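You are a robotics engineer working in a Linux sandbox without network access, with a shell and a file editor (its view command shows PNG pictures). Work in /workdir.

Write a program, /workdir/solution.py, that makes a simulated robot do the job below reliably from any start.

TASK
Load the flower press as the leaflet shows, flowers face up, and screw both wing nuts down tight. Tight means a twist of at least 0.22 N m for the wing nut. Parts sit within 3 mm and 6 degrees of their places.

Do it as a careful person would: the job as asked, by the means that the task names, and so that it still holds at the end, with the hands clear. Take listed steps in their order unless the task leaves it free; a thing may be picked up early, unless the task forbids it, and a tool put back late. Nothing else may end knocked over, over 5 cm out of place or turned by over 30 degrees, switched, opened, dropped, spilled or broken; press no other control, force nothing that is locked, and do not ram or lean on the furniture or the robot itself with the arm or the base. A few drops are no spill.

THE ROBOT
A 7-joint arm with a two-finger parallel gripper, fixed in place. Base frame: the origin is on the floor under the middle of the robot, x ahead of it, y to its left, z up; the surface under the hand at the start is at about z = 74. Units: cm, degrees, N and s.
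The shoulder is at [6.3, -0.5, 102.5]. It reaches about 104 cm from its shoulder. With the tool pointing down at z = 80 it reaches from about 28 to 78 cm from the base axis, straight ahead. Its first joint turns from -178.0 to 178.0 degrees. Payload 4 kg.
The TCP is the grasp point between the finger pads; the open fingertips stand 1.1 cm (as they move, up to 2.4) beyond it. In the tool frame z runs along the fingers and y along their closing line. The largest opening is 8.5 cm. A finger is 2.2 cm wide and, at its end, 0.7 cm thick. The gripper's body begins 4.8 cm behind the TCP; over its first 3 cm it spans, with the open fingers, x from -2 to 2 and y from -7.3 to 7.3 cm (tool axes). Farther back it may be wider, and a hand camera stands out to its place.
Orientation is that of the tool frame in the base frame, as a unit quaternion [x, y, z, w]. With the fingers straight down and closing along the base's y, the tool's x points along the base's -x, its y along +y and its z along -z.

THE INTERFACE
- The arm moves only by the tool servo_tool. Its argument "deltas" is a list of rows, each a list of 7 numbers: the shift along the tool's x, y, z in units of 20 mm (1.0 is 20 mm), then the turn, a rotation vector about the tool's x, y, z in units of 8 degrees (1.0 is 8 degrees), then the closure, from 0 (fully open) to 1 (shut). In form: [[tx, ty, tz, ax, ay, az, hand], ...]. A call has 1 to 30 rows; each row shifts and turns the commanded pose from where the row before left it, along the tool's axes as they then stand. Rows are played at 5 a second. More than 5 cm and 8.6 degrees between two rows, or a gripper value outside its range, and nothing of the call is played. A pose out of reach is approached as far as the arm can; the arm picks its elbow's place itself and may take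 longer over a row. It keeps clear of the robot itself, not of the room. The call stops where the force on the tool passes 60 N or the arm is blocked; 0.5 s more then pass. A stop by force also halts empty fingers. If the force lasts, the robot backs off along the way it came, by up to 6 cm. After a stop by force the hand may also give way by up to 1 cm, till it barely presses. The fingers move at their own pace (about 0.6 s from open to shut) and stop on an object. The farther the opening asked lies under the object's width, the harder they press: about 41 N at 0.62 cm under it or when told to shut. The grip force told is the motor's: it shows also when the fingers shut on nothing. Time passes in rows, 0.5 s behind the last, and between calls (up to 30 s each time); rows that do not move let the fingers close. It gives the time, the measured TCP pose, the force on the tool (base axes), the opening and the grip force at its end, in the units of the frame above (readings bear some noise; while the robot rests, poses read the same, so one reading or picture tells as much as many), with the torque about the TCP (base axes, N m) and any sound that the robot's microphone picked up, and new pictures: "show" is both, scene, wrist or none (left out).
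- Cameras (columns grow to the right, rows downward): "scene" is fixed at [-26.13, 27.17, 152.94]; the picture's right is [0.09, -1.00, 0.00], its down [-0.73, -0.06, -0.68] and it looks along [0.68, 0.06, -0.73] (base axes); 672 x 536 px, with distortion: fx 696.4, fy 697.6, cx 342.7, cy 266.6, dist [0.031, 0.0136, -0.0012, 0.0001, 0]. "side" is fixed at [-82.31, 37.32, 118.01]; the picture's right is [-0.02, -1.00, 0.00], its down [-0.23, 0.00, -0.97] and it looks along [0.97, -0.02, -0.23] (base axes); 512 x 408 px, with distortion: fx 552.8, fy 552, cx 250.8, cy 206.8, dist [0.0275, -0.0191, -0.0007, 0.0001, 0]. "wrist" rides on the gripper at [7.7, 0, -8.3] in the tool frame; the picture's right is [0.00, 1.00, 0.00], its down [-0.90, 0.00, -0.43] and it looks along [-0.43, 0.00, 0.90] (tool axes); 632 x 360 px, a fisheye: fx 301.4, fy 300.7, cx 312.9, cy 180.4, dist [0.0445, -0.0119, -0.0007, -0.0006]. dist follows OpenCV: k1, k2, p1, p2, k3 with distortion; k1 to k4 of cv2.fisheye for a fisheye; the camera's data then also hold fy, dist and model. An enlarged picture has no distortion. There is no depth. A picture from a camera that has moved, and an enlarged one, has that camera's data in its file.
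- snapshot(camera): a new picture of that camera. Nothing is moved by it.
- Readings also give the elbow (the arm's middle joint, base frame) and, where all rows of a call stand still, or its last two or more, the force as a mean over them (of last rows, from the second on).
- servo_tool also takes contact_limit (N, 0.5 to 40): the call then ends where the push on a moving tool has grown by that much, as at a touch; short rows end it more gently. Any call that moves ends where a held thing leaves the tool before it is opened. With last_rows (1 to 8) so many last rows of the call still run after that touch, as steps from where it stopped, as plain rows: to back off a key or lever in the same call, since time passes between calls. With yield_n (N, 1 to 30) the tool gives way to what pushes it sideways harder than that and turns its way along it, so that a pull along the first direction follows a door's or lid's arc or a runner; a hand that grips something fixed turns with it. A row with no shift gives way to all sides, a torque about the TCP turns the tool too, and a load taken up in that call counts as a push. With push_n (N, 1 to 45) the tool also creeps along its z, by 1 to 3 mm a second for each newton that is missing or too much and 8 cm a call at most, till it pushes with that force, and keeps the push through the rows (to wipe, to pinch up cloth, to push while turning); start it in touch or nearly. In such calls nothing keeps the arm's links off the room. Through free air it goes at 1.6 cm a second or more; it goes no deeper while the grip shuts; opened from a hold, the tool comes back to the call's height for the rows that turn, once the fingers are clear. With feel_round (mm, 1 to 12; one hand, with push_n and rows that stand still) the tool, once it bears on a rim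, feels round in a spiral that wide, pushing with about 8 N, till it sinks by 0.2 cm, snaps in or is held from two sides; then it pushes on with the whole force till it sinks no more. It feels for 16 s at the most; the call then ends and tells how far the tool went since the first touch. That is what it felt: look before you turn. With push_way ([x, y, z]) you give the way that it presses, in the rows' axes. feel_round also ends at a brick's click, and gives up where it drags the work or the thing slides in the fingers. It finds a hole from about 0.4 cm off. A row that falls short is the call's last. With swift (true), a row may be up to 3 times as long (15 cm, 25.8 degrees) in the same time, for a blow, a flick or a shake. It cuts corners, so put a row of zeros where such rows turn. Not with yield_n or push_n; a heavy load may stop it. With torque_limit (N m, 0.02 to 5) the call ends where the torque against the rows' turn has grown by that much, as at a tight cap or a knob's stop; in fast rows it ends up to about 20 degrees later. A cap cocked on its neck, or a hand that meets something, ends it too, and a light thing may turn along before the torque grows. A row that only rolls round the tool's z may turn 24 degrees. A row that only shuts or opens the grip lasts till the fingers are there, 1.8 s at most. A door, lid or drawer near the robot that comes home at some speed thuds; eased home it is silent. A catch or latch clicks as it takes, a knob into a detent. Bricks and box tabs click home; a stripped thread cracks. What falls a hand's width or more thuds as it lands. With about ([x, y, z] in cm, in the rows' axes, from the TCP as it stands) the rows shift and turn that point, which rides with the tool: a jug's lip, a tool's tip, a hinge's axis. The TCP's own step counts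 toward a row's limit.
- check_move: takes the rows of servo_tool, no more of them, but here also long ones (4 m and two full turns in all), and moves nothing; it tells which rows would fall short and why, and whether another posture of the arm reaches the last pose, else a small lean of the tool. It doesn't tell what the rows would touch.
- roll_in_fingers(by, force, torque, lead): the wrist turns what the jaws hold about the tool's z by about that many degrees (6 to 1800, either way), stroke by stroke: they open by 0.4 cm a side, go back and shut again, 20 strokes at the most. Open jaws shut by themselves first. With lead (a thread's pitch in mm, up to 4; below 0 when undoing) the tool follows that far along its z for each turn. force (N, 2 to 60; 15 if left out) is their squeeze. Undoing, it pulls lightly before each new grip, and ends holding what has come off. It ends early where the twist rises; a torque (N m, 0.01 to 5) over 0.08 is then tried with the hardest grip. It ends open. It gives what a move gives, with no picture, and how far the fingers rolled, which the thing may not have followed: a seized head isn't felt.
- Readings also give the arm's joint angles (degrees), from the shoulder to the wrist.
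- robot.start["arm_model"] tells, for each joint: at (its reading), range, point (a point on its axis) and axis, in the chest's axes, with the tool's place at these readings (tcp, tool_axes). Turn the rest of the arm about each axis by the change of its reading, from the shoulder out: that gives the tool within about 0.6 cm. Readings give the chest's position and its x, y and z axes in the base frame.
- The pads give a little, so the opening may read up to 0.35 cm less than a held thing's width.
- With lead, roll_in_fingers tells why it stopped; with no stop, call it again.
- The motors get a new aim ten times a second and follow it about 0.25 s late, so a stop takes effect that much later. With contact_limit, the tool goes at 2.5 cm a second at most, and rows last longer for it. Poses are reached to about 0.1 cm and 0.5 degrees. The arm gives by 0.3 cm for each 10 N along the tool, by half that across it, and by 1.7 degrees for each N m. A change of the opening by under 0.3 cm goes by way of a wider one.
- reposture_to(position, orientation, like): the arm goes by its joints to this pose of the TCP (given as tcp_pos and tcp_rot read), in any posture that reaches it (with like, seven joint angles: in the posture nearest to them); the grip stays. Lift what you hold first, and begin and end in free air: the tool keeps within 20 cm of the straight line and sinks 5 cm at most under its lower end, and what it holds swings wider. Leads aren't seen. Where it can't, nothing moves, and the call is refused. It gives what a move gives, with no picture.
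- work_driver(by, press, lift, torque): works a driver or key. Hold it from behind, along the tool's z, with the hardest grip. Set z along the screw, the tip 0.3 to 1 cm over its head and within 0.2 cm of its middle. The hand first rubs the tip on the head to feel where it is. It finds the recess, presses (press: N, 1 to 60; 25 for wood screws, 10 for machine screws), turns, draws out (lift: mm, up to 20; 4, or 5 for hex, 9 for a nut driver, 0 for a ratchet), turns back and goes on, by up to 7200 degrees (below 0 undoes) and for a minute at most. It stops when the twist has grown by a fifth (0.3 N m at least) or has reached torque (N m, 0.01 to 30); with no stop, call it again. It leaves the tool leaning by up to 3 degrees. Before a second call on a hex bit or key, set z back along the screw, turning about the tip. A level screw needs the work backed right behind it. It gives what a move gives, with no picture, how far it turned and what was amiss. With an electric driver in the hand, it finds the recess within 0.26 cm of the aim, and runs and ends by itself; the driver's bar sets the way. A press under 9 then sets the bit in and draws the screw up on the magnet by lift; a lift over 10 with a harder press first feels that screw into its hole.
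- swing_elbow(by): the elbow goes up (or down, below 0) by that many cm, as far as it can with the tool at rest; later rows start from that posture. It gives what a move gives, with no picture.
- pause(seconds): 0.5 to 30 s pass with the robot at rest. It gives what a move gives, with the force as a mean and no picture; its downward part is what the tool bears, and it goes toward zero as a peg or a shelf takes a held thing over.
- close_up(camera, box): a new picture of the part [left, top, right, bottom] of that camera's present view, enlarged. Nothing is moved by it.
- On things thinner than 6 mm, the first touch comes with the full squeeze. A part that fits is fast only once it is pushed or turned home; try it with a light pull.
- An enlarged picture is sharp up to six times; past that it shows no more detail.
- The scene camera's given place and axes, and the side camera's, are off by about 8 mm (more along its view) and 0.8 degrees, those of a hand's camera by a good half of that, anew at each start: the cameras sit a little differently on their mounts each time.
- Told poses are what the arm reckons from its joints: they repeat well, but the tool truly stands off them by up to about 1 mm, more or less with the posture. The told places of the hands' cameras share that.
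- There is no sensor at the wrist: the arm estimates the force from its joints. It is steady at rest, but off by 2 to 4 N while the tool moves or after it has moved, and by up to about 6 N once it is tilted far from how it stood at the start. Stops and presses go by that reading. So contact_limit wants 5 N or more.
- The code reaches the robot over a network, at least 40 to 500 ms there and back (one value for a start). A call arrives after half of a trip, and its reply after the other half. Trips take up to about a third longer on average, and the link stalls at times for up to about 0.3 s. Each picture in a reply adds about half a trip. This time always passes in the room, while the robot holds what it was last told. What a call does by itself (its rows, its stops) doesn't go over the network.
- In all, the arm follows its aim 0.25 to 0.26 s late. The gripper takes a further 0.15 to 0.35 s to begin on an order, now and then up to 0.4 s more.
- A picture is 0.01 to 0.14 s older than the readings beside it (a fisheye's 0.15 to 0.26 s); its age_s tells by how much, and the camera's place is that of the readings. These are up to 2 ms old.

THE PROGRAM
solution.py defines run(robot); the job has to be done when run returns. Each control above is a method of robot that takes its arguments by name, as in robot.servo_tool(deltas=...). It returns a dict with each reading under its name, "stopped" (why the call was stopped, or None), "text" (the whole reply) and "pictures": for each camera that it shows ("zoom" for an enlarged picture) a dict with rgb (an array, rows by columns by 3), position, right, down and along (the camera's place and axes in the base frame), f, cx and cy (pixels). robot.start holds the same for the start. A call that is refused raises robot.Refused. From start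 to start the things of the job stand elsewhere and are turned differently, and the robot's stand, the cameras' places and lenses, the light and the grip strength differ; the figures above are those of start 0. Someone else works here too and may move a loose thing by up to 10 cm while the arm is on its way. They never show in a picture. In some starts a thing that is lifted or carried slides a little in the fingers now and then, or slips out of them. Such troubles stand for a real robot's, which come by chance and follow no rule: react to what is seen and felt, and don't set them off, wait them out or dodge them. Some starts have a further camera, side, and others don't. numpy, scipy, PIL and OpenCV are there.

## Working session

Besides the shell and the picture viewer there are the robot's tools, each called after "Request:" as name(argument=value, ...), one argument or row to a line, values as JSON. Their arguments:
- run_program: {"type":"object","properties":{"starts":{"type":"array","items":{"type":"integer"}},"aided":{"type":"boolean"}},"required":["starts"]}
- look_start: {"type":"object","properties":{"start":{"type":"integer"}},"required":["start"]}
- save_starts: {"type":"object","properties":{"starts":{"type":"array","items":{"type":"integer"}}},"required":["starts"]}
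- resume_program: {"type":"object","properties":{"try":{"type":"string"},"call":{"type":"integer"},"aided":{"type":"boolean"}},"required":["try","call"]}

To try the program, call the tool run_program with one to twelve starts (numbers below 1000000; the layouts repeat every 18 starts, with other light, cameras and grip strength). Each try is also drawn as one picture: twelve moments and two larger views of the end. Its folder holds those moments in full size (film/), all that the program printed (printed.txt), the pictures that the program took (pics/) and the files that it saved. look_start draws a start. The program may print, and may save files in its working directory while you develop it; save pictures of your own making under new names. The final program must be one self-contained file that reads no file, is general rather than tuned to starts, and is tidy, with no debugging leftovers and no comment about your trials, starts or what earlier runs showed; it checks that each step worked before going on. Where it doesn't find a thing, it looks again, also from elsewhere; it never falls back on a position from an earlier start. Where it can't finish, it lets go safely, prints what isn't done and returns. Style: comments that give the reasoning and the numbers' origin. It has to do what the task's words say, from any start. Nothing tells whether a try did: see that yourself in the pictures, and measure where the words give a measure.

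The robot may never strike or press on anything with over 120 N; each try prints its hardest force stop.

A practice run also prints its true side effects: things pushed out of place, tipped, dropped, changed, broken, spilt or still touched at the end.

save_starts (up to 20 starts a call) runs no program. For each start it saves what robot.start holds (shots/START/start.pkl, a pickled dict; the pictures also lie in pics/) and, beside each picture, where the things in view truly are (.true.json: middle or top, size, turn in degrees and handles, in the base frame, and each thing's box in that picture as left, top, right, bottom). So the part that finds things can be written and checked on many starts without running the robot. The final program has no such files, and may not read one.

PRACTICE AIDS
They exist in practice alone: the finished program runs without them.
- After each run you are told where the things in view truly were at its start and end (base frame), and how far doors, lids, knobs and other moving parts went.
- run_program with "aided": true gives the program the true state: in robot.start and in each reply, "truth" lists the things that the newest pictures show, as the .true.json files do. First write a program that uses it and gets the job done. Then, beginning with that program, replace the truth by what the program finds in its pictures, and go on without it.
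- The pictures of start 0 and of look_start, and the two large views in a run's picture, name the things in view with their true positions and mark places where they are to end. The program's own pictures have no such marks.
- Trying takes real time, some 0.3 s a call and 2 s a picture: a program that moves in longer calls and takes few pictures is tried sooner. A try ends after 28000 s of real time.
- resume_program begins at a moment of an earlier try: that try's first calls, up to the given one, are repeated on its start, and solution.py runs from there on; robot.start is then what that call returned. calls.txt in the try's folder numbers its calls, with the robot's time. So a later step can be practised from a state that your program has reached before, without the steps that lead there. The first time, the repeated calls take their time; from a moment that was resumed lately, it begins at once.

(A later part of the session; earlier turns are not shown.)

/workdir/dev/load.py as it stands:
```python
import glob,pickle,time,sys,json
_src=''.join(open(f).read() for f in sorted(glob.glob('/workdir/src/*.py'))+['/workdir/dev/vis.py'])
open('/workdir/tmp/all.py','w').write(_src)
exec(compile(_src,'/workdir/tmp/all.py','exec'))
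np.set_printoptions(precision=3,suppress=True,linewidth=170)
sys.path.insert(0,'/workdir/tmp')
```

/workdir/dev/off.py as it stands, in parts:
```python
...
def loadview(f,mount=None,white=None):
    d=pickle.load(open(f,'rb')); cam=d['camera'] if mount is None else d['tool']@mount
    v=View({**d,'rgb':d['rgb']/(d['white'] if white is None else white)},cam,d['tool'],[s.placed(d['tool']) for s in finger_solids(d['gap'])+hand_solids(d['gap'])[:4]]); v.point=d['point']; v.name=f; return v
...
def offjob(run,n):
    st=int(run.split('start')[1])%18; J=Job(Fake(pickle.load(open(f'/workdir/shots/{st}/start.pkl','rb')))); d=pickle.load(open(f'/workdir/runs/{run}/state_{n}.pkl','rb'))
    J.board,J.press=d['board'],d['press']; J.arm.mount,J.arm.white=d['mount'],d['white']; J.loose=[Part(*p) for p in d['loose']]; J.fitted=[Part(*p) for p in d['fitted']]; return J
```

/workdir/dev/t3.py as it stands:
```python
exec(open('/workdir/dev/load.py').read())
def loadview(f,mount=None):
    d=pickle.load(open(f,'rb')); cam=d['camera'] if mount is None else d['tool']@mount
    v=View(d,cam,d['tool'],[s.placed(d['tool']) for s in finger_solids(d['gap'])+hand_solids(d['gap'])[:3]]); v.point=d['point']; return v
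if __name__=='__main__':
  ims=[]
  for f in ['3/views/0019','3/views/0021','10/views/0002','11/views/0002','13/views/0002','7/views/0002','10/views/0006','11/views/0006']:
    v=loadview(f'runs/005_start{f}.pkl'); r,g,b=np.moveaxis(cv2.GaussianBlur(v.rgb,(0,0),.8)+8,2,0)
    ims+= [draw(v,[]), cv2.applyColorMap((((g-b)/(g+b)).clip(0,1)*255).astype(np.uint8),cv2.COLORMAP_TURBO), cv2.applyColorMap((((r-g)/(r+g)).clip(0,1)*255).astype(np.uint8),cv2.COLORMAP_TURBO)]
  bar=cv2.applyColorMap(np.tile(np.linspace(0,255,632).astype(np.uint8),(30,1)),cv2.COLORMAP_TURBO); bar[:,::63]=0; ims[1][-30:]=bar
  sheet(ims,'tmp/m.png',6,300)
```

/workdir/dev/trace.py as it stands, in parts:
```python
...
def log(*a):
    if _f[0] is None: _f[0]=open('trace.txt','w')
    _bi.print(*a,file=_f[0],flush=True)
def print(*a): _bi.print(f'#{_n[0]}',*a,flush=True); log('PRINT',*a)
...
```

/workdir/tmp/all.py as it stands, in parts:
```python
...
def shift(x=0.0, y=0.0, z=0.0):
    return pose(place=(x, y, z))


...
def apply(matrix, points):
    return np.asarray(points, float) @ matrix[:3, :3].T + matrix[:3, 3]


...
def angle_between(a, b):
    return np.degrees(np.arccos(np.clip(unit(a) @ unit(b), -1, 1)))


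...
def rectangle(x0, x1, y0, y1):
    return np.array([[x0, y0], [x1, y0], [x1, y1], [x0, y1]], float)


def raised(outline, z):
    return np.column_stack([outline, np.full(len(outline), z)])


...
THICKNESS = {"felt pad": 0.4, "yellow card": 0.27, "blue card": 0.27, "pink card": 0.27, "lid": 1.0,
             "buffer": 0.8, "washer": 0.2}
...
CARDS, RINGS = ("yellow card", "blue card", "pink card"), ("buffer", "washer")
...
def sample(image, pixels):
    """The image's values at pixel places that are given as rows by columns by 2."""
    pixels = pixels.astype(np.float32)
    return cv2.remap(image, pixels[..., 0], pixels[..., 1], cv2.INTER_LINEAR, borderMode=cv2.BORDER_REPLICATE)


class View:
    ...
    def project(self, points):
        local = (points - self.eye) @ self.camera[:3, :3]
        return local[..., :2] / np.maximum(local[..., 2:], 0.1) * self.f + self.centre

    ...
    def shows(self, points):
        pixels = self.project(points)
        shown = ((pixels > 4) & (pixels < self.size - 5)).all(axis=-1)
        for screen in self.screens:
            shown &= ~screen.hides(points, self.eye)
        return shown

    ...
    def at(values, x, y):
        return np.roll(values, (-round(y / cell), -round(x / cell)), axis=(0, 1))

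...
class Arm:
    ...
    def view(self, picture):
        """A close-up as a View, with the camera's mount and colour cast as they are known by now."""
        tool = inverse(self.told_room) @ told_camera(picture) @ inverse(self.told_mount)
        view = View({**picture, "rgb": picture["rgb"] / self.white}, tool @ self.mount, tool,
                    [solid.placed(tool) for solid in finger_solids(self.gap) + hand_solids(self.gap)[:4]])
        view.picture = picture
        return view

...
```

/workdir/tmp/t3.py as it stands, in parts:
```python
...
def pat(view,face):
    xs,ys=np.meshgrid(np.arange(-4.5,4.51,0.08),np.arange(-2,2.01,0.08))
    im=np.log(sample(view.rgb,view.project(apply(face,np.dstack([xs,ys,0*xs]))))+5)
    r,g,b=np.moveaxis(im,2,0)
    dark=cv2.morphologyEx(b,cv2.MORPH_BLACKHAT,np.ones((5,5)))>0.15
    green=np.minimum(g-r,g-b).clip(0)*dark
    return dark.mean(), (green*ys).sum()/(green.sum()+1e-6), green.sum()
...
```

```bash
cd /workdir; cat src/h_nuts.py; cat tmp/t3.py
```

```text
    # ------------------------------------------------------------ the wing nuts

    def start_nut(self, x):
        """Presses the held nut lightly on the stud and turns it as far as the wrist goes; says whether it took."""
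        arm, axis = self.arm, self.press @ shift(x)

        def turn_about_stud(degrees, **options):
            start = inverse(axis) @ arm.tool
            steps = np.linspace(0, degrees, int(abs(degrees) / 8) + 2)[1:]
            return arm.follow([axis @ turn(EZ, -step) @ start for step in steps], torque_limit=STOP_TWIST, **options)

        arm.creep(shift(z=-0.45) @ arm.tool, stride=0.15, limit=5)
        if not turn_about_stud(-2 * FIRST_ROLL - 6, push_n=5):
            with contextlib.suppress(Setback):
                at = self.find_nut(x, axis[2, 3] + STUD_TOP - 0.3)
                if at[2, 3] < axis[2, 3] + STUD_TOP - 0.12:  # the stud's tip is in its hole
                    self.held.at = inverse(arm.tool) @ at
                    return True
        turn_about_stud(FIRST_ROLL - arm.roll(arm.tool))  # off the thread again, or lifting it would lift the press
        return False

    def on_stud(self, at):
        """Whether a nut at this pose sits square on a stud. It may then be on the thread, and must not be lifted."""
        x, y, z = apply(inverse(self.press), at[:3, 3])
        return tilt_of(at) < 8 and np.hypot(abs(x) - STUD_X, y) < 0.4 and z > STACK_TOP - 0.5

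    def find_nut(self, x, z, view=None):
        """The pose of the nut that sits on this stud at about this height."""
        shape, place = SHAPES["wing nut"], np.append(self.seat(x)[:2, 3], z)
        view = view or self.arm.look(place + 0.8 * EZ, 3)
        # A held nut turns by no more than 34 degrees between the pads; at other headings they would hide its wings.
        ways = heading((view.tool @ self.held.at)[:3, 0]) + np.array([-30, 0, 30]) if self.held else range(0, 180, 30)
        # The arm's error changes by up to 2 mm as the wrist rolls, so the nut is also sought to the sides.
        guesses = [search(shape, level(place, way), view, [0.21, 0.21, 0.51, 0, 0, 16], 0.1) for way in ways]
        at, share = best_of(fit(shape, guess, [view], 0.15, [1, 1, 1, 5, 5, 20]) for guess in guesses)
        if share < SEEN or not self.on_stud(at):
            raise Setback("the wing nut does not sit square on its stud")
        return at

    def stroke(self, x, at, end, step, **options):
        """Turns the nut by about half a turn, till the wrist's roll is at end; returns its pose and if it bound.

        The fingers take it by the hub, with the wings between them: where the hub slips, the pads' edges
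        drive the wings.
        """
        arm = self.arm
        tool = pointing_down((*self.seat(x)[:2, 3], at[2, 3] + 0.3 + fingertip(2 * HUB_RADIUS)), heading(at[:3, 0]))
        if not 60 <= (end - arm.roll(tool)) * np.sign(end) < 240:
            tool = tool @ turn(EZ, 180)
        if distance(arm.tool, tool) > 1:
            self.travel(shift(z=2.5) @ tool)
            arm.creep(tool)
        else:
            arm.roll_by(arm.roll(tool) - arm.roll(arm.tool))
        arm.settle(tool, within=0.07)
        arm.grip(0)
        if abs(arm.gap - 2 * HUB_RADIUS) > 0.6:
            raise Setback("the fingers did not close on the wing nut's hub")
        bound = arm.roll_by(end - arm.roll(arm.tool), step, **options)
        arm.grip(CLEAR_OF_WINGS)
        return self.find_nut(x, at[2, 3]), bound

    def tighten(self, x, at, stops=2):
        """Screws the nut down till the torque has stopped so many strokes in a row; returns its pose."""
        arm, in_a_row = self.arm, 0
        tip, washer = self.press[2, 3] + STUD_TOP, self.press[2, 3] + STACK_TOP
        arm.grip(CLEAR_OF_WINGS)
        for _ in range(26):  # the 0.9 cm of 1 mm thread take 18 half turns
            # While the nut is high it may not have taken yet, so it is pressed on. Near the washer the rows
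            # are short, as a stop takes effect 0.25 s late.
            press = {"push_n": 5} if at[2, 3] > tip - 0.22 else {}
            step = 22.5 if at[2, 3] > washer + 0.25 else 10
            at, bound = self.stroke(x, at, 90, step, torque_limit=STOP_TWIST, **press)
            in_a_row = in_a_row + 1 if bound else 0
            if in_a_row == stops and at[2, 3] < washer + 0.3:
                arm.go(shift(z=4) @ arm.tool)
                return at
            if in_a_row == 3:  # it binds before it is down, so it is undone, to be started anew
                for _ in range(int((tip - at[2, 3]) / 0.05)):
                    at = self.stroke(x, at, -90, 22.5)[0]
                in_a_row = 0
        raise Setback("the wing nut does not get tight")

    # ------------------------------------------------------------ the whole

    def make_fast(self, attempt, at=None):
        """Notes the next part as fitted if it is on its seat; a nut that is on its stud is screwed down first."""
        name, x = STEPS[len(self.fitted)]
        if name == "wing nut":
            if at is None:
                at = self.find_nut(x, self.seat(x)[2, 3] + 0.4, self.look_at_seat(x, 3, attempt))
            at = self.tighten(x, at)
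        else:
            at = self.check_seated(name, x, attempt)
        self.fitted.append(Part(name, at))
        self.in_work, self.tried = None, []

    def fit_next(self, *parts):
        name, x = STEPS[len(self.fitted)]
        parts = parts or [part for part in self.loose if part.name == name]
        if not parts:
            raise Setback(f"no {name} is in sight")

        def rank(part):
            """One that lies in the way at the stud goes first, else a near one that lies level."""
            away = np.linalg.norm((part.middle - self.seat(x)[:3, 3])[:2])
            return away > 4, away + tilt_of(part.at)

        part = min(parts, key=rank)
        for _ in range(4):
            self.in_work = part
            self.take(part, self.seat(x))
            if part.face_down and self.turn_over():
                part = self.note_fallen(self.wide_views(), name, self.in_work.middle)
                continue
            if self.thread_on(x):
                return self.make_fast(0, self.let_go(0 if name == "wing nut" else 3).at)
            part = self.lay_down()
            if name not in PLATES:
                self.arm.grip(OPEN)
                part = self.inspect(name, part.middle)
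            self.loose.append(part)
        raise Setback(f"the {name} cannot be held as it goes on")

    def free_hand(self):
        """Sets down what the fingers hold, if anything, and rises clear."""
        arm = self.arm
        if self.held and arm.gripping:
            arm.go(arm.drawn_in(shift(z=2) @ arm.tool), stride=1)
            try:
                self.look_in_hand()
                slowly_from = 2
            except Setback:  # it may have swung, and hang down by all its length
                slowly_from = 2 * self.held.shape.radius
                arm.go(arm.at_height(arm.tool, self.board[2, 3] + STUD_TOP + slowly_from), stride=1.5)
            self.lay_down(slowly_from)
        elif self.held:
            self.in_work = Part(self.held.name, arm.tool @ self.held.at)
        self.held = None
        if arm.reading["grip_force"] > 1:
            arm.grip(min(arm.gap + 1.1, OPEN))
        if self.board is not None and arm.tool[2, 3] < self.board[2, 3] + CLEAR_HEIGHT - 1:
            back = arm.drawn_in(arm.tool @ shift(z=-2.5))
            arm.go(back, arm.at_height(back, max(back[2, 3], self.board[2, 3] + CLEAR_HEIGHT)), stride=2)

    def withdraw(self):
        """As free_hand; a part for which no free place is found is lowered till it touches, and let go there."""
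        try:
            self.free_hand()
        except TROUBLES:
            if self.held and self.arm.gripping:
                self.arm.creep(self.arm.at_height(self.arm.tool, self.board[2, 3]))
                self.let_go()
            self.free_hand()

    def try_again(self, attempt):
        """After a setback the part may be on its seat after all. If not, it is looked for.

        Every third time all small parts are found anew, as one that was moved may be in the way.
        """
        self.withdraw()
        self.arm.stand_up()
        with contextlib.suppress(Setback):
            return self.make_fast(attempt)
        self.free_hand()
        name, views = STEPS[len(self.fitted)][0], self.wide_views(attempt - 1)
        if attempt % 3 == 0:
            self.lost += [part for part in self.loose if part.name in SMALL and part is not self.in_work]
        if self.in_work and self.in_work not in self.lost:
            self.lost.append(self.in_work)
        self.loose = [part for part in self.loose if part not in self.lost]
        self.check_plates(views)
        for small in SMALL:
            self.note_small(views, small, attempt - 1)
        if name in PLATES and self.missing(name):
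            last_seen = self.in_work.middle if self.in_work else self.press[:3, 3]
            return self.fit_next(self.note_fallen(views, name, last_seen))
        if self.missing(name) and attempt < 4:  # its twin could get tangled with it
            raise Setback(f"a {name} is not in sight")
        self.fit_next()

    def check_first_nut(self, attempt):
        """Drawing down one end of the lid may slacken the nut at the other."""
        self.free_hand()
        at = self.find_nut(-STUD_X, self.fitted[-2].at[2, 3], self.look_at_seat(-STUD_X, 3, attempt))
        self.tighten(-STUD_X, at, stops=1)

    def load(self):
        self.find_board()
        insist(self.prepare, 3)
        while len(self.fitted) < len(STEPS):
            insist(lambda attempt: self.try_again(attempt) if attempt else self.fit_next(), TRIES)
        insist(self.check_first_nut, 3)


def insist(step, tries):
    """Calls step(attempt) till it works."""
    for attempt in range(tries):
        try:
            return step(attempt)
        except TROUBLES as trouble:
            if attempt == tries - 1:
                raise
            print(f"Trying again: {trouble}.")


def run(robot):
    job = Job(robot)
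    try:
        job.load()
        print("The press is loaded and both wing nuts are tight.")
    except TROUBLES as trouble:
        left = ", ".join(name for name, _ in STEPS[len(job.fitted):]) or "the last check of the first wing nut"
        print(f"Stopped: {trouble}. Not done: {left}.")
    with contextlib.suppress(*TROUBLES):
        job.withdraw()
exec(open('/workdir/dev/off.py').read())
def pat(view,face):
    xs,ys=np.meshgrid(np.arange(-4.5,4.51,0.08),np.arange(-2,2.01,0.08))
    im=np.log(sample(view.rgb,view.project(apply(face,np.dstack([xs,ys,0*xs]))))+5)
    r,g,b=np.moveaxis(im,2,0)
    dark=cv2.morphologyEx(b,cv2.MORPH_BLACKHAT,np.ones((5,5)))>0.15
    green=np.minimum(g-r,g-b).clip(0)*dark
    return dark.mean(), (green*ys).sum()/(green.sum()+1e-6), green.sum()
def med(views,face):
    vs=[v for v in views if v.shows(apply(face, raised(rectangle(-4, 4, -1.4, 1.4), 0))).all()]
    vs.sort(key=lambda view: angle_between(view.eye - face[:3, 3], face[:3, 2]))
    return np.median([pat(v,face) for v in vs[:3]],axis=0)
runs=sorted(glob.glob('/workdir/runs/053*'))+sorted(glob.glob('/workdir/runs/02[1-5]*'))
for r in runs:
    run=r.split('/')[-1]
    try:
        ns=sorted(int(f.split('_')[-1][:-4]) for f in glob.glob(r+'/state_*')); J=offjob(run,ns[0])
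        if J.fitted: continue
        views=[loadview(f,J.arm.mount,J.arm.white) for f in sorted(glob.glob(r+'/views/*'))[:7]]
    except Exception as e: continue
    line=run[:12]
    for name,face in sorted([(p.name,p.at@shift(z=THICKNESS[p.name])) for p in J.loose if p.name in CARDS+('lid',)],key=lambda e:e[0])+[('base',J.press@shift(z=1.4))]+[('felt',p.at@shift(z=.4)) for p in J.loose if p.name=='felt pad'][:1]:
        a=med(views,face); line+=f' {name[:4]} {a[0]:.3f}'+(f' {a[1]:+.1f} {a[2]:.0f}' if name in CARDS else '')
    print(line)
import re
for r in glob.glob('/workdir/runs/053*'):
    run=r.split('/')[-1]; J=offjob(run,min(int(f.split('_')[-1][:-4]) for f in glob.glob(r+'/state_*')))
    for l in open(r+'/trace.txt'):
        if l.startswith('FOUND'):
            m=re.match(r'FOUND (\w+ card) \[(.*?)\].*yaw (\S+) .*face_down (\w+) \[(\d+), (\d+)\]',l); p=np.array(m[2].split(),float)
            views=[loadview(f) for f in sorted(glob.glob(r+'/views/*')) if int(m[5])<=int(f[-8:-4])<=int(m[6])]
            print(run,m[1],m[4],med(views,J.board@level(p+[0,0,.13],float(m[3]))).round(3))
```

```bash
cd /workdir; cat src/f_planning.py; cat dev/inject.py dev/e1.py
```

```text
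# ---------------------------------------------------------------- keeping clear, and choosing a grasp

class Part:
    def __init__(self, name, at, face_down=False):
        self.name, self.at, self.shape, self.face_down = name, at, SHAPES[name], face_down

    @property
    def middle(self):
        return apply(self.at, self.shape.middle)

    @property
    def solids(self):
        return [solid.placed(self.at) for solid in self.shape.solids]


@functools.lru_cache(maxsize=None)
def hand_points(*gaps):
    """Points on the fingers' ends (close together) and on the rest of the hand, at each of these openings."""
    return (np.vstack([solid.skin(0.25) for gap in gaps for solid in finger_solids(gap)]),
            np.vstack([solid.skin(1.0) for solid in hand_solids(max(gaps)) + hand_solids(min(gaps))[:2]]))


class Ground:
    """How high things stand over each millimetre of the board and of the table round it."""
    CELL, HALF = 0.1, 50

    def __init__(self, board, solids):
        self.to_board, self.maps = inverse(board), {}
        self.heights = np.full((round(2 * self.HALF / self.CELL) + 1,) * 2, -BOARD_THICK, np.float32)
        for solid in solids:
            solid = solid.placed(self.to_board)
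            (left, right), (top, bottom) = self.cells(np.array([solid.corners.min(axis=0), solid.corners.max(axis=0)]))
            columns, rows = np.meshgrid(np.arange(left, right + 1), np.arange(top, bottom + 1))
            feet = raised(np.column_stack([columns.ravel(), rows.ravel()]) * self.CELL - self.HALF, 0)
            enter, leave = solid.crossing(feet, feet + EZ)
            self.heights[rows, columns] = np.maximum(self.heights[rows, columns],
                                                     np.where(enter < leave, leave, -np.inf).reshape(rows.shape))

    def cells(self, points):
        return np.clip(np.rint((points[:, :2] + self.HALF) / self.CELL).astype(int), 0, len(self.heights) - 1).T

    def lifts(self, at, points, berth):
        """How far each point, set at this pose, must rise to be over all that stands within berth cm of it."""
        if berth not in self.maps:
            size = 2 * round(berth / self.CELL) + 1
            self.maps[berth] = cv2.dilate(self.heights, cv2.getStructuringElement(cv2.MORPH_ELLIPSE, (size, size)))
        points = apply(self.to_board @ at, points)
        columns, rows = self.cells(points)
        return self.maps[berth][rows, columns] - points[:, 2]

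    def lift(self, at, points, berth):
        return float(self.lifts(at, points, berth).max())

    def hand_lift(self, tool, *gaps):
        """The fingers' ends may come within 1 mm of things; the rest of the hand, less well known, within 4."""
        fingers, rest = hand_points(*gaps)
        return max(self.lift(tool, fingers, 0.1), self.lift(tool, rest, 0.4) + 0.4)


class Hold:
    """A part in the hand: its pose in the tool frame, its width there, and the opening that frees it."""

    def __init__(self, part, tool, width, opening):
        self.name, self.shape, self.face_down = part.name, part.shape, part.face_down
        self.at, self.width, self.opening = inverse(tool) @ part.at, width, opening

    def tool(self, at):
        """The tool's pose that puts the part at this one."""
        return at @ inverse(self.at)

    def lift(self, ground, at):
        return ground.hand_lift(self.tool(at), self.width, self.opening)

    def resting(self, lean):
        """The part's attitude when it is set upright but for so many degrees, by which the hand leans less."""
        return turn(unit(np.cross(self.at[2, :3], -EZ)), lean)

    def lean_left(self):
        """The least tilt at which the part gets near a flat surface before the hand does; None if it would topple.

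        A nut falls back on its foot from 45 degrees, and a ring from 67; the limits leave 20 degrees of that.
        """
        fingers, rest = hand_points(self.width, self.opening)
        for lean in range(0, 25 if self.name == "wing nut" else 49, 8):
            tool, foot = self.tool(self.resting(lean)), apply(self.resting(lean), self.shape.corners)[:, 2].min()
            lowest = min(apply(tool, fingers)[:, 2].min(), apply(tool, rest)[:, 2].min() - 0.9)
            if lowest > foot - self.drop and angle_between(tool[:3, 2], -EZ) < 56:
                return lean
        return None

    @property
    def drop(self):
        """From how high the part may be let go: a nut must not bounce over."""
        return 0.3 if self.name == "wing nut" else 0.7


def jaws(part):
    """The ways to take a part, in its frame.

    Each is (closing direction, width, where the pads bear: that line's middle and half its height, how far the
    fingertips should pass that middle, a cost).
    """
    name, up = part.name, part.at[2, :3]
    if name == "wing nut":
        ways = [(EY, 2 * HUB_RADIUS, 0.4 * EZ, 0.4, 0.25, 0), (EX, WING_SPAN, 1.35 * EZ, 0.24, 0.8, 0.9)]
        if abs(up[2]) < 0.3 and 0.1 < abs(up[0]) < 0.45:
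            # On its side, with one wing raised, it is taken on the level; the lower wing's edge has to be passed.
            ways.append((unit(np.cross(up, EZ)), np.abs(up[:2]) @ (WING_THICK, WING_SPAN),
                         1.35 * EZ - (abs(up[0]) * WING_SPAN - WING_THICK) / 2 * up, 0.24, 0.3, 0.9))
        return ways
    half = THICKNESS[name] / 2
    if name in PLATES:
        # Taking it off its middle, or askew, brings a far plate within reach. Askew, it is narrower between the
        # pads, and its lower edge is the one that the fingertips have to pass.
        closings = {skew: apply(turn(EX, skew), EY) for skew in range(-28, 29, 4)}
        places = (0, -1.6, 1.6, -3.2, 3.2, -4.8, 4.8, -6.4, 6.4)
        ways = [(way, np.abs(way) @ (0, 5, 2 * half),
                 apply(shift(x, 0, half) @ turn(EX, skew), -2.5 * abs(way[2]) * EZ),
                 half, half + 0.4, abs(x) / 6 + abs(skew) / 8) for x in places for skew, way in closings.items()]
        # One that stands on a long edge is pinched at the other.
        return ways + [(EZ, 2 * half, np.array([x, 2.5 * np.sign(up[1]), half]), 0, 1.2, abs(x) / 6 + 1)
                       for x in places if abs(up[1]) > 0.75]
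    ways = [(apply(turn(EZ, angle), EX), 2 * RING_RADIUS, half * EZ, half, 0.3 if name == "buffer" else 0.35, 0)
            for angle in range(0, 180, 15)]
    return ways + [(EZ, 2 * half, half * EZ, 0, 0.55, 1.5)]


def attitudes(part, closing):
    """Tool axes that close along this direction of the part: square to the part, and leaning in steps."""
    for y in (part.at[:3, :3] @ closing, -part.at[:3, :3] @ closing):
        if abs(y[2]) < 0.65:
            down, square = (unit(way - (way @ y) * y) for way in (-EZ, -part.at[:3, 2]))
            for z in [square] + [apply(turn(y, lean), down) for lean in range(-56, 57, 7)]:
                if z @ down > 0.4:
                    yield pose(np.column_stack([np.cross(y, z), y, z]))


def pad_places(name, line, axis, depth):
    """Where the middle of the gripped line may lie on the pads, as (cost, way off their middle, way from their end).

    line and the part's axis are given in the tool's axes.
    """
    depths = np.arange(depth, 0.17 if name == "washer" else -0.2, -0.05)
    for aside, deep in itertools.product((0, -0.35, 0.35, -0.7, 0.7, -0.85, 0.85, -0.95, 0.95), depths):
        # How well the pads cover the line: a point of it counts in full from 3 mm inside their edge.
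        cover = np.clip(np.minimum(deep - line[:, 2], 1.1 - np.abs(line[:, 0] + aside)) / 0.3, 0, 1).mean()
        if cover > 0.15:
            yield 2 * (1 - cover) + abs(aside) + depth - deep, aside, deep
    # The pads' ends ride up on a washer that lies flat, but their corners catch it if they lean by 35 degrees
    # or more. With the camera uppermost it is then in full view.
    if name == "washer" and 0.55 < axis[0] < 0.7:
        yield 5.3 - 6 * axis[0], 0.06 * axis[0] - 1.1, -0.06 * axis[2]


def choose_grasp(part, arm, ground, next_step):
    """The best Hold on the part that the arm reaches and that keeps the hand clear, with the tool's pose; or None.

    next_step(hold) tells what it costs to go on from that hold; it is never below 0.
    """
    options = []
    for closing, width, middle, half, depth, cost in jaws(part):
        for attitude in attitudes(part, closing):
            tool = shift(*apply(part.at, middle)) @ attitude
            if arm.reaches(tool @ shift(z=-2)):
                cost_here = (cost + (angle_between(tool[:3, 2], -EZ) / 45) ** 2 + (arm.roll(tool) / 300) ** 2
                             + angle_between(tool[:3, 2], -part.at[:3, 2]) / 200
                             + angle_between(tool[:3, 0], arm.tool[:3, 0]) / 1000)
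                options.append((cost_here, tool, width, np.outer(np.linspace(-half, half, 5), part.at[:3, 2]), depth))
    best, best_cost = None, np.inf
    for cost, centred, width, line, depth in sorted(options, key=lambda option: option[0]):
        if cost >= best_cost:
            break
        places = pad_places(part.name, line @ centred[:3, :3], part.at[:3, 2] @ centred[:3, :3], depth)
        shifts = [(extra + (spare < 1) / 2, aside, deep, spare)
                  for extra, aside, deep in places for spare in (1.1, 0.6)]
        room = {}  # how deep the fingers can go at each place and opening, as far as is known
        for extra, aside, deep, spare in sorted(shifts):
            if cost + extra >= best_cost:
                break
            if deep > room.get((aside, spare), np.inf):
                continue
            tool, gaps = centred @ shift(-aside, 0, deep - fingertip(width)), (width, width + spare)
            lift = ground.hand_lift(tool, *gaps)
            if lift > -0.02:
                room[aside, spare] = deep - lift
                continue
            if arm.reaches(tool) and ground.hand_lift(tool @ shift(z=-3), *gaps) < 0:
                extra += 0.4 * (ground.hand_lift(tool, width + spare + 1) > 0)  # room behind the fingers is better
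                # The fingertips are rounded, so a shallow grip uses up the room that is left under them.
                tool = tool @ shift(z=float(np.clip(0.3 - deep, 0, 0.15)))
                hold = Hold(part, tool, *gaps)
                if hold.at[2, 2] > 0 and part.name in ("buffer", "washer"):  # either face of a ring may be its top
                    part_flipped = shift(z=THICKNESS[part.name]) @ turn(EX, 180)
                    hold.at = hold.at @ part_flipped
                total = cost + extra + next_step(hold)
                if total < best_cost:
                    best, best_cost = (hold, tool), total
            break
    return best


def push_starts(part, skin, way, arm):
    """Poses of the shut fingers, 3 mm behind the part and low over what it lies on, to push it this way."""
    fingers, foot, across = hand_points(SHUT)[0], np.append(part.middle[:2], skin[:, 2].min()), np.cross(EZ, way)
    asides = [aside for aside in (0, 0.4, -0.4, 0.8, -0.8, 1.4, -1.4) if abs(aside) < np.ptp(skin @ across) / 2]
    # A flat side of the fingers pushes more surely than a corner, and upright ones more than leaning ones.
    for lean, spin in itertools.product((0, 15, -15, 30, -30), sorted(range(0, 360, 30), key=lambda a: a % 90 > 0)):
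        tool = pointing_down((0, 0, 0), heading(way) + spin) @ turn(EY, lean)
        points = apply(tool, fingers)
        nose = points[points[:, 2] < points[:, 2].min() + 0.01].mean(axis=0)
        tool, points = shift(*foot - nose + 0.05 * EZ) @ tool, points - nose + foot
        front = (points[points[:, 2] < skin[:, 2].max()] @ way).max()
        for aside in asides if arm.reaches(tool) else []:
            rear = (skin[np.abs((skin - foot) @ across - aside) < 1.3] @ way).min()
            yield shift(*aside * across + (rear - front - 0.3) * way) @ tool


def choose_push(part, arm, ground):
    """The push that gives a part the most room, as the tool's pose at its start and its shift; or None."""
    skin, itself = np.vstack([solid.skin(0.3) for solid in part.solids]), Ground(inverse(ground.to_board), part.solids)
    foot = np.append(part.middle[:2], skin[:, 2].min())
    core = part.middle + 0.85 * (skin - part.middle)  # it may brush along what it lies against
    funnel = foot + np.vstack([raised(circle(radius, corners=24), max(0, radius - 3)) for radius in range(2, 10)])
    pushes = []
    for way, length in itertools.product(raised(circle(1, corners=24), 0) @ ground.to_board[:3, :3], (2, 4, 6)):
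        x, y, _ = apply(ground.to_board, foot + length * way)
        lifts = [ground.lift(shift(*done * way), core, 0) for done in np.arange(0, length, 0.3)]
        if abs(x) < 30 and y > -18 and max(lifts) < max(lifts[0], 0) + 0.15:  # it stays well on the board
            pushes.append((ground.lifts(shift(*length * way), funnel, 0).clip(0).mean(), way, length))
    for _, way, length in sorted(pushes, key=lambda push: push[0]):
        for start in push_starts(part, skin, way, arm):
            line = (shift(*done * way) @ start for done in range(length + 1))
            if all(ground.hand_lift(tool, SHUT) < 0 and arm.reaches(tool) and arm.reaches(shift(z=4) @ tool)
                   for tool in line) and itself.hand_lift(start, SHUT) < 0:
                return start, length * way
    return None
# dev only: lets go of the part at a random moment of its carry, to practise the recovery
_rng=np.random.default_rng(); _inj=dict(arm=False,count={})
def _t_on(self,x,_f=Job.thread_on):
    k=len(self.fitted); c=_inj['count'].get(k,0)
    if self.held.name in DROP and _rng.random()<(globals().get('PDROP',1) if c==0 else 0): _inj['arm']=True
    _inj['count'][k]=c+1
    return _f(self,x)
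Job.thread_on=_t_on
def _play(self,rows,_f=Arm.play,**o):
    if _inj['arm'] and len(rows)>4:
        _inj['arm']=False; n=len(rows)-3; k=int(_rng.integers(int(n*globals().get('EARLIEST',.1)),n+1)); c=float(np.clip(1-self.asked_gap/OPEN,0,1)); c2=max(0,1-(self.gap+.7)/OPEN)
        R=[[*map(float,r),c] for r in rows[:k]]+[[*map(float,r),c2] for r in (list(rows[k:k+3]))]+[[0]*6+[c2]]*2
        for i in range(0,len(R),30): self.reading=self.ask('servo_tool',deltas=R[i:i+30])
        _f(self,[np.zeros(6)]*3); log('DROPPED',_job[0].held.name,k,n,rel(self.tool@_job[0].held.at)); return True
    return _f(self,rows,**o)
Arm.play=_play
def _nf(self,views,name,place,_f=Job.note_fallen):
    seen={}
    for v in views:
        for t in (_pk.load(open(f'views/{v.picture["n"]:04d}.pkl','rb'))['truth'] or []):
            if t['name'].split()[0]==name.split()[0] or (name=='lid' and 'lid' in t['name']): seen[tuple(t['centre'])]=t
    for t in seen.values():
        p=apply(inverse(self.board),t['centre'])
        if t['tilt'] or abs(t['yaw']+45)>1 or (abs(abs(p[0])-22.5)>.5 and np.hypot(*p[:2])>.3): log('TRUE',name,p.round(1),'yaw',t['yaw']+45,'tilt',t['tilt'])
    _pk.dump(dict(views=[v.picture['n'] for v in views],name=name,place=place,truth=list(seen.values()),board=self.board,press=self.press,loose=[(p.name,p.at) for p in self.loose],fitted=[(p.name,p.at) for p in self.fitted]),open(f'fallen_{_n[0]}.pkl','wb'))
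    part=_f(self,views,name,place); log('FOUND',name,apply(inverse(self.board),part.middle).round(1),rel(part.at)[-24:],[v.picture['n'] for v in views][::6]); return part
Job.note_fallen=_nf
def _ns(self,views,name,attempt,_f=Job.note_small):
    if self.fitted:
        seen={}
        for v in views:
            for t in (_pk.load(open(f'views/{v.picture["n"]:04d}.pkl','rb'))['truth'] or []):
                if t['name'].split()[-1]==name.split()[-1]: seen[tuple(t['centre'])]=t
        for t in seen.values(): log('TRUE',name,apply(inverse(self.board),t['centre']).round(1),'tilt',t['tilt'])
    _f(self,views,name,attempt)
    if self.fitted:
        for p in self.loose:
            if p.name==name: log('FOUND',name,apply(inverse(self.board),p.middle).round(1),'tilt',round(tilt_of(p.at)),[v.picture['n'] for v in views][::6])
Job.note_small=_ns
def _run(robot):
    job=Job(robot); job.find_board(); insist(job.prepare,3)
    try:
        while len(job.fitted)<UPTO: insist(lambda attempt: job.try_again(attempt) if attempt else job.fit_next(), TRIES)
    except Setback as e: print('STOPPED',e,len(job.fitted))
    with contextlib.suppress(Setback): job.free_hand()
# dev only: a card is flagged face down, so that it is turned over twice before it goes in
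def _run(robot):
    job=Job(robot); job.find_board(); insist(job.prepare,3)
    try:
        while len(job.fitted)<UPTO:
            name=STEPS[len(job.fitted)][0]
            for p in job.loose:
                if p.name==name and name in CARDS: p.face_down=True
            insist(lambda attempt: job.try_again(attempt) if attempt else job.fit_next(), 5)
    except Setback as e: print('STOPPED',e,len(job.fitted))
    with contextlib.suppress(Setback): job.withdraw()
def _nf(self,views,name,place,_f=Job.note_fallen):
    part=_f(self,views,name,place); log('FOUND',name,apply(inverse(self.board),part.middle).round(1),rel(part.at)[-24:],'face_down',part.face_down,[v.picture['n'] for v in views][::6]); return part
Job.note_fallen=_nf
```

```bash
cd /workdir; cat dev/off.py; ls runs | tail -20; cat > tmp/t4.py <<'E'
exec(open('/workdir/dev/off.py').read())
runs=sorted(glob.glob('/workdir/runs/053*'))+sorted(glob.glob('/workdir/runs/02[1-5]*'))
rows=[]
for r in runs:
    run=r.split('/')[-1]
    try:
        ns=sorted(int(f.split('_')[-1][:-4]) for f in glob.glob(r+'/state_*')); J=offjob(run,ns[0])
        if J.fitted: continue
        views=[loadview(f,J.arm.mount,J.arm.white) for f in sorted(glob.glob(r+'/views/*'))[:7]]
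    except Exception as e: continue
    row=[]
    for name,face in sorted([(p.name,p.at@shift(z=THICKNESS[p.name])) for p in J.loose if p.name in CARDS+('lid',)],key=lambda e:e[0]):
        vs=[v for v in views if v.shows(apply(face, raised(rectangle(-4, 4, -1.4, 1.4), 0))).all()]
        vs.sort(key=lambda view: angle_between(view.eye - face[:3, 3], face[:3, 2]))
        xs,ys=np.meshgrid(np.arange(-7.5,7.5,0.04),-np.arange(-2.5,2.5,0.04))
        row.append(sample(vs[0].rgb,vs[0].project(apply(face,np.dstack([xs,ys,0*xs])))))
    if len(row)==4: rows.append(np.hstack(row))
cv2.imwrite('/workdir/tmp/m.png',np.vstack(rows[:9])[...,::-1].clip(0,255).astype(np.uint8)); print(len(rows))
E
python3 tmp/t4.py
```

```text
# offline helpers: exec(open('/workdir/dev/off.py').read())
exec(open('/workdir/dev/load.py').read())
import subprocess
def loadview(f,mount=None,white=None):
    d=pickle.load(open(f,'rb')); cam=d['camera'] if mount is None else d['tool']@mount
    v=View({**d,'rgb':d['rgb']/(d['white'] if white is None else white)},cam,d['tool'],[s.placed(d['tool']) for s in finger_solids(d['gap'])+hand_solids(d['gap'])[:4]]); v.point=d['point']; v.name=f; return v
def state(run,k=0): return pickle.load(open(sorted(glob.glob(f'/workdir/runs/{run}/state_*'),key=lambda f:int(f.split('_')[-1][:-4]))[k],'rb'))
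class Fake:
    def __init__(s,d): s.start=d
def settool(A,T): A.reading=dict(A.reading,tcp_pos=T[:3,3],tcp_rot=Rotation.from_matrix(T[:3,:3]).as_quat())
def offjob(run,n):
    st=int(run.split('start')[1])%18; J=Job(Fake(pickle.load(open(f'/workdir/shots/{st}/start.pkl','rb')))); d=pickle.load(open(f'/workdir/runs/{run}/state_{n}.pkl','rb'))
    J.board,J.press=d['board'],d['press']; J.arm.mount,J.arm.white=d['mount'],d['white']; J.loose=[Part(*p) for p in d['loose']]; J.fitted=[Part(*p) for p in d['fitted']]; return J
051_start216
051_start221
051_start224
051_start228
051_start231
052_start107
052_start108
052_start109
052_start110
052_start111
052_start112
052_start113
052_start114
052_start115
052_start116
052_start117
052_start119
053_start0
053_start3
053_start9
14
```

View /workdir/tmp/m.png

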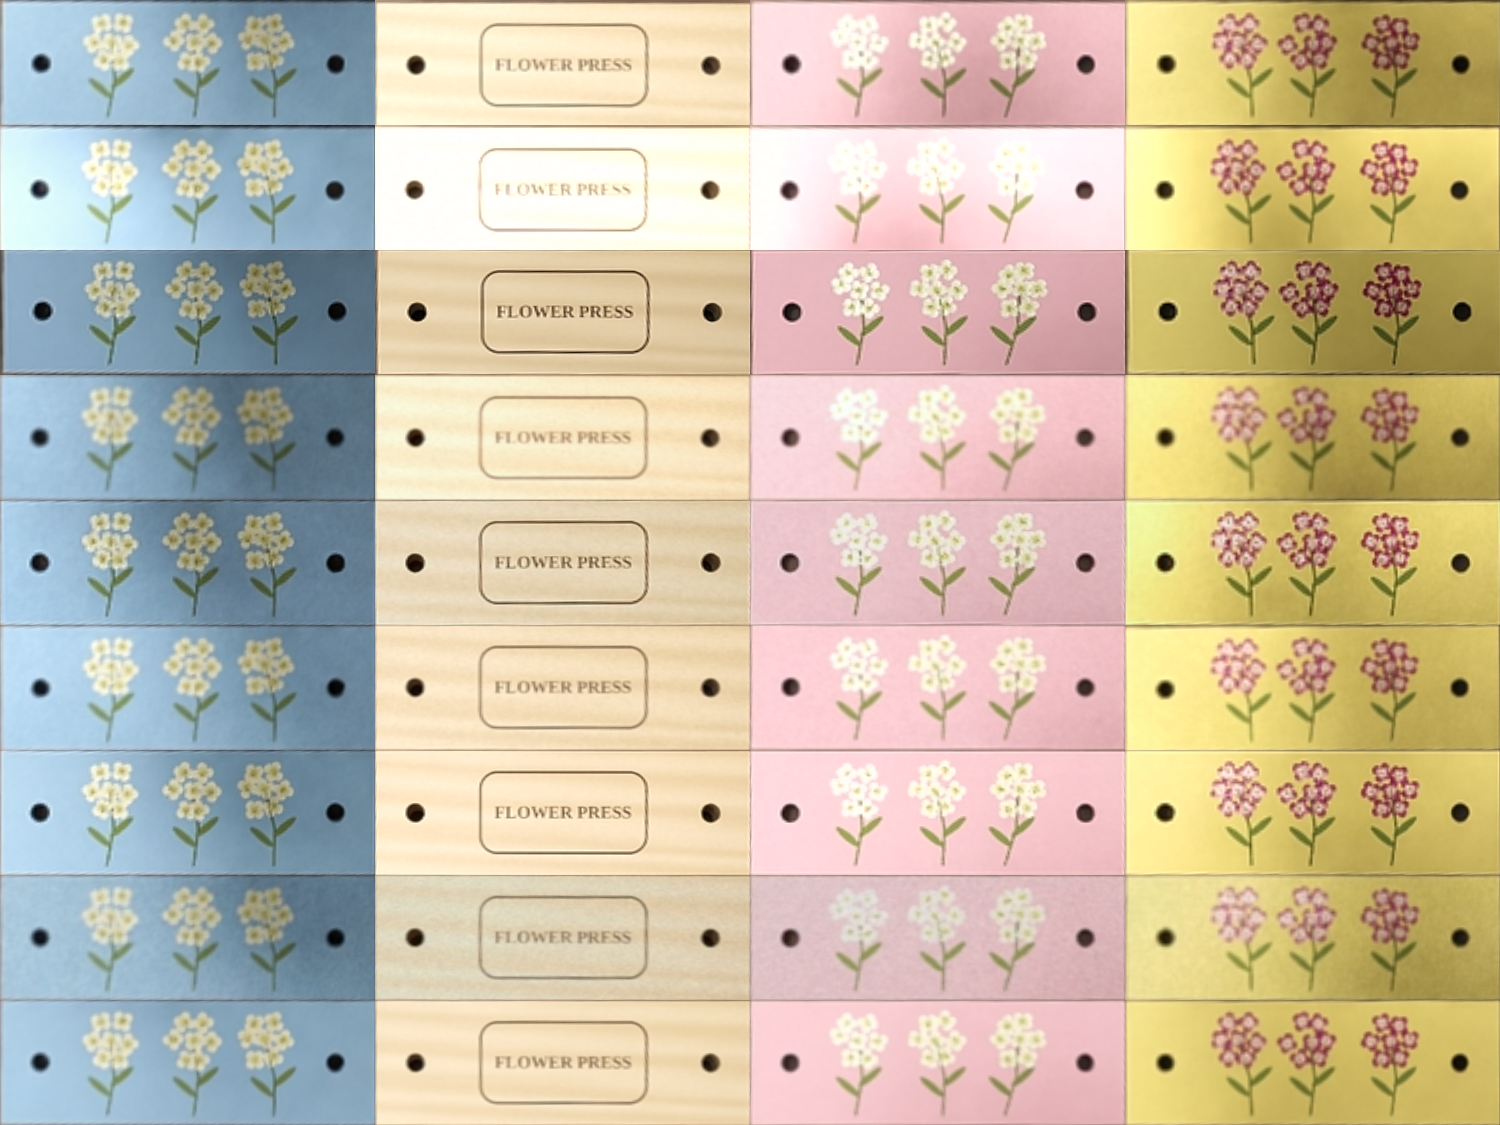

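```bash
cd /workdir; python3 - <<'E'
s=open('tmp/t3.py').read()
a=s.index('def pat'); b=s.index('def med')
s=s[:a]+'''def pat(view,face):
    xs,ys=np.meshgrid(np.arange(-4.5,4.51,0.08),np.arange(-2,2.01,0.08))
    r,g,b=np.moveaxis(np.log(sample(view.rgb,view.project(apply(face,np.dstack([xs,ys,0*xs]))))+5),2,0)
    dark=cv2.morphologyEx(b,cv2.MORPH_BLACKHAT,np.ones((7,7)))
    leaf=(dark>0.15)*dark**2*(g-r>-0.2)
    return (dark>0.15).mean(), (leaf*ys).sum()/(leaf.sum()+1e-6), leaf.sum()
'''+s[b:]
open('tmp/t3.py','w').write(s)
E
python3 tmp/t3.py
```

```text
053_start0 blue 0.118 -0.4 58 lid 0.116 pink 0.114 -0.6 106 yell 0.279 -0.9 165 base 0.000 felt 0.000
053_start3 blue 0.115 -0.4 59 lid 0.103 pink 0.077 -0.8 73 yell 0.263 -0.8 123 base 0.000 felt 0.000
053_start9 blue 0.218 -0.2 215 lid 0.150 pink 0.181 -0.3 256 yell 0.311 -0.8 393 base 0.000 felt 0.000
021_start1 blue 0.102 -0.3 57 lid 0.104 pink 0.100 -0.6 81 yell 0.244 -0.8 102 base 0.000 felt 0.000
021_start2 blue 0.213 -0.2 182 lid 0.126 pink 0.129 -0.6 165 yell 0.297 -0.8 280 base 0.000 felt 0.000
021_start5 blue 0.125 -0.3 67 lid 0.121 pink 0.102 -0.7 93 yell 0.252 -0.8 111 base 0.000 felt 0.000
021_start6 blue 0.182 -0.2 134 lid 0.129 pink 0.119 -0.6 149 yell 0.278 -0.8 204 base 0.000 felt 0.000
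022_start12 blue 0.120 -0.3 59 lid 0.110 pink 0.094 -0.7 77 yell 0.231 -0.7 101 base 0.000 felt 0.000
022_start8 blue 0.111 -0.4 49 lid 0.120 pink 0.116 -0.5 99 yell 0.264 -0.8 111 base 0.000 felt 0.000
022_start9 blue 0.218 -0.2 212 lid 0.155 pink 0.183 -0.4 253 yell 0.310 -0.8 385 base 0.000 felt 0.000
025_start12 blue 0.116 -0.4 57 lid 0.113 pink 0.092 -0.7 74 yell 0.228 -0.8 101 base 0.000 felt 0.000
025_start7 blue 0.150 -0.3 96 lid 0.135 pink 0.129 -0.5 143 yell 0.282 -0.8 199 base 0.000 felt 0.000
025_start8 blue 0.106 -0.4 48 lid 0.119 pink 0.113 -0.6 98 yell 0.269 -0.8 109 base 0.000 felt 0.000
025_start9 blue 0.214 -0.2 217 lid 0.110 pink 0.180 -0.4 249 yell 0.316 -0.8 393 base 0.000 felt 0.000
053_start3 yellow card True [0. 0. 0.]
053_start3 yellow card False [  0.203  -0.759 101.39 ]
053_start3 blue card True [0. 0. 0.]
053_start3 blue card False [ 0.055  0.824 28.229]
053_start0 yellow card True [0. 0. 0.]
053_start0 yellow card False [ 0.16  -0.622 89.787]
053_start0 blue card True [0. 0. 0.]
053_start0 blue card False [ 0.14  -0.35  88.203]
053_start9 yellow card True [0. 0. 0.]
053_start9 yellow card False [  0.302  -0.77  359.526]
053_start9 blue card True [0. 0. 0.]
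053_start9 blue card False [  0.212  -0.268 216.624]
```

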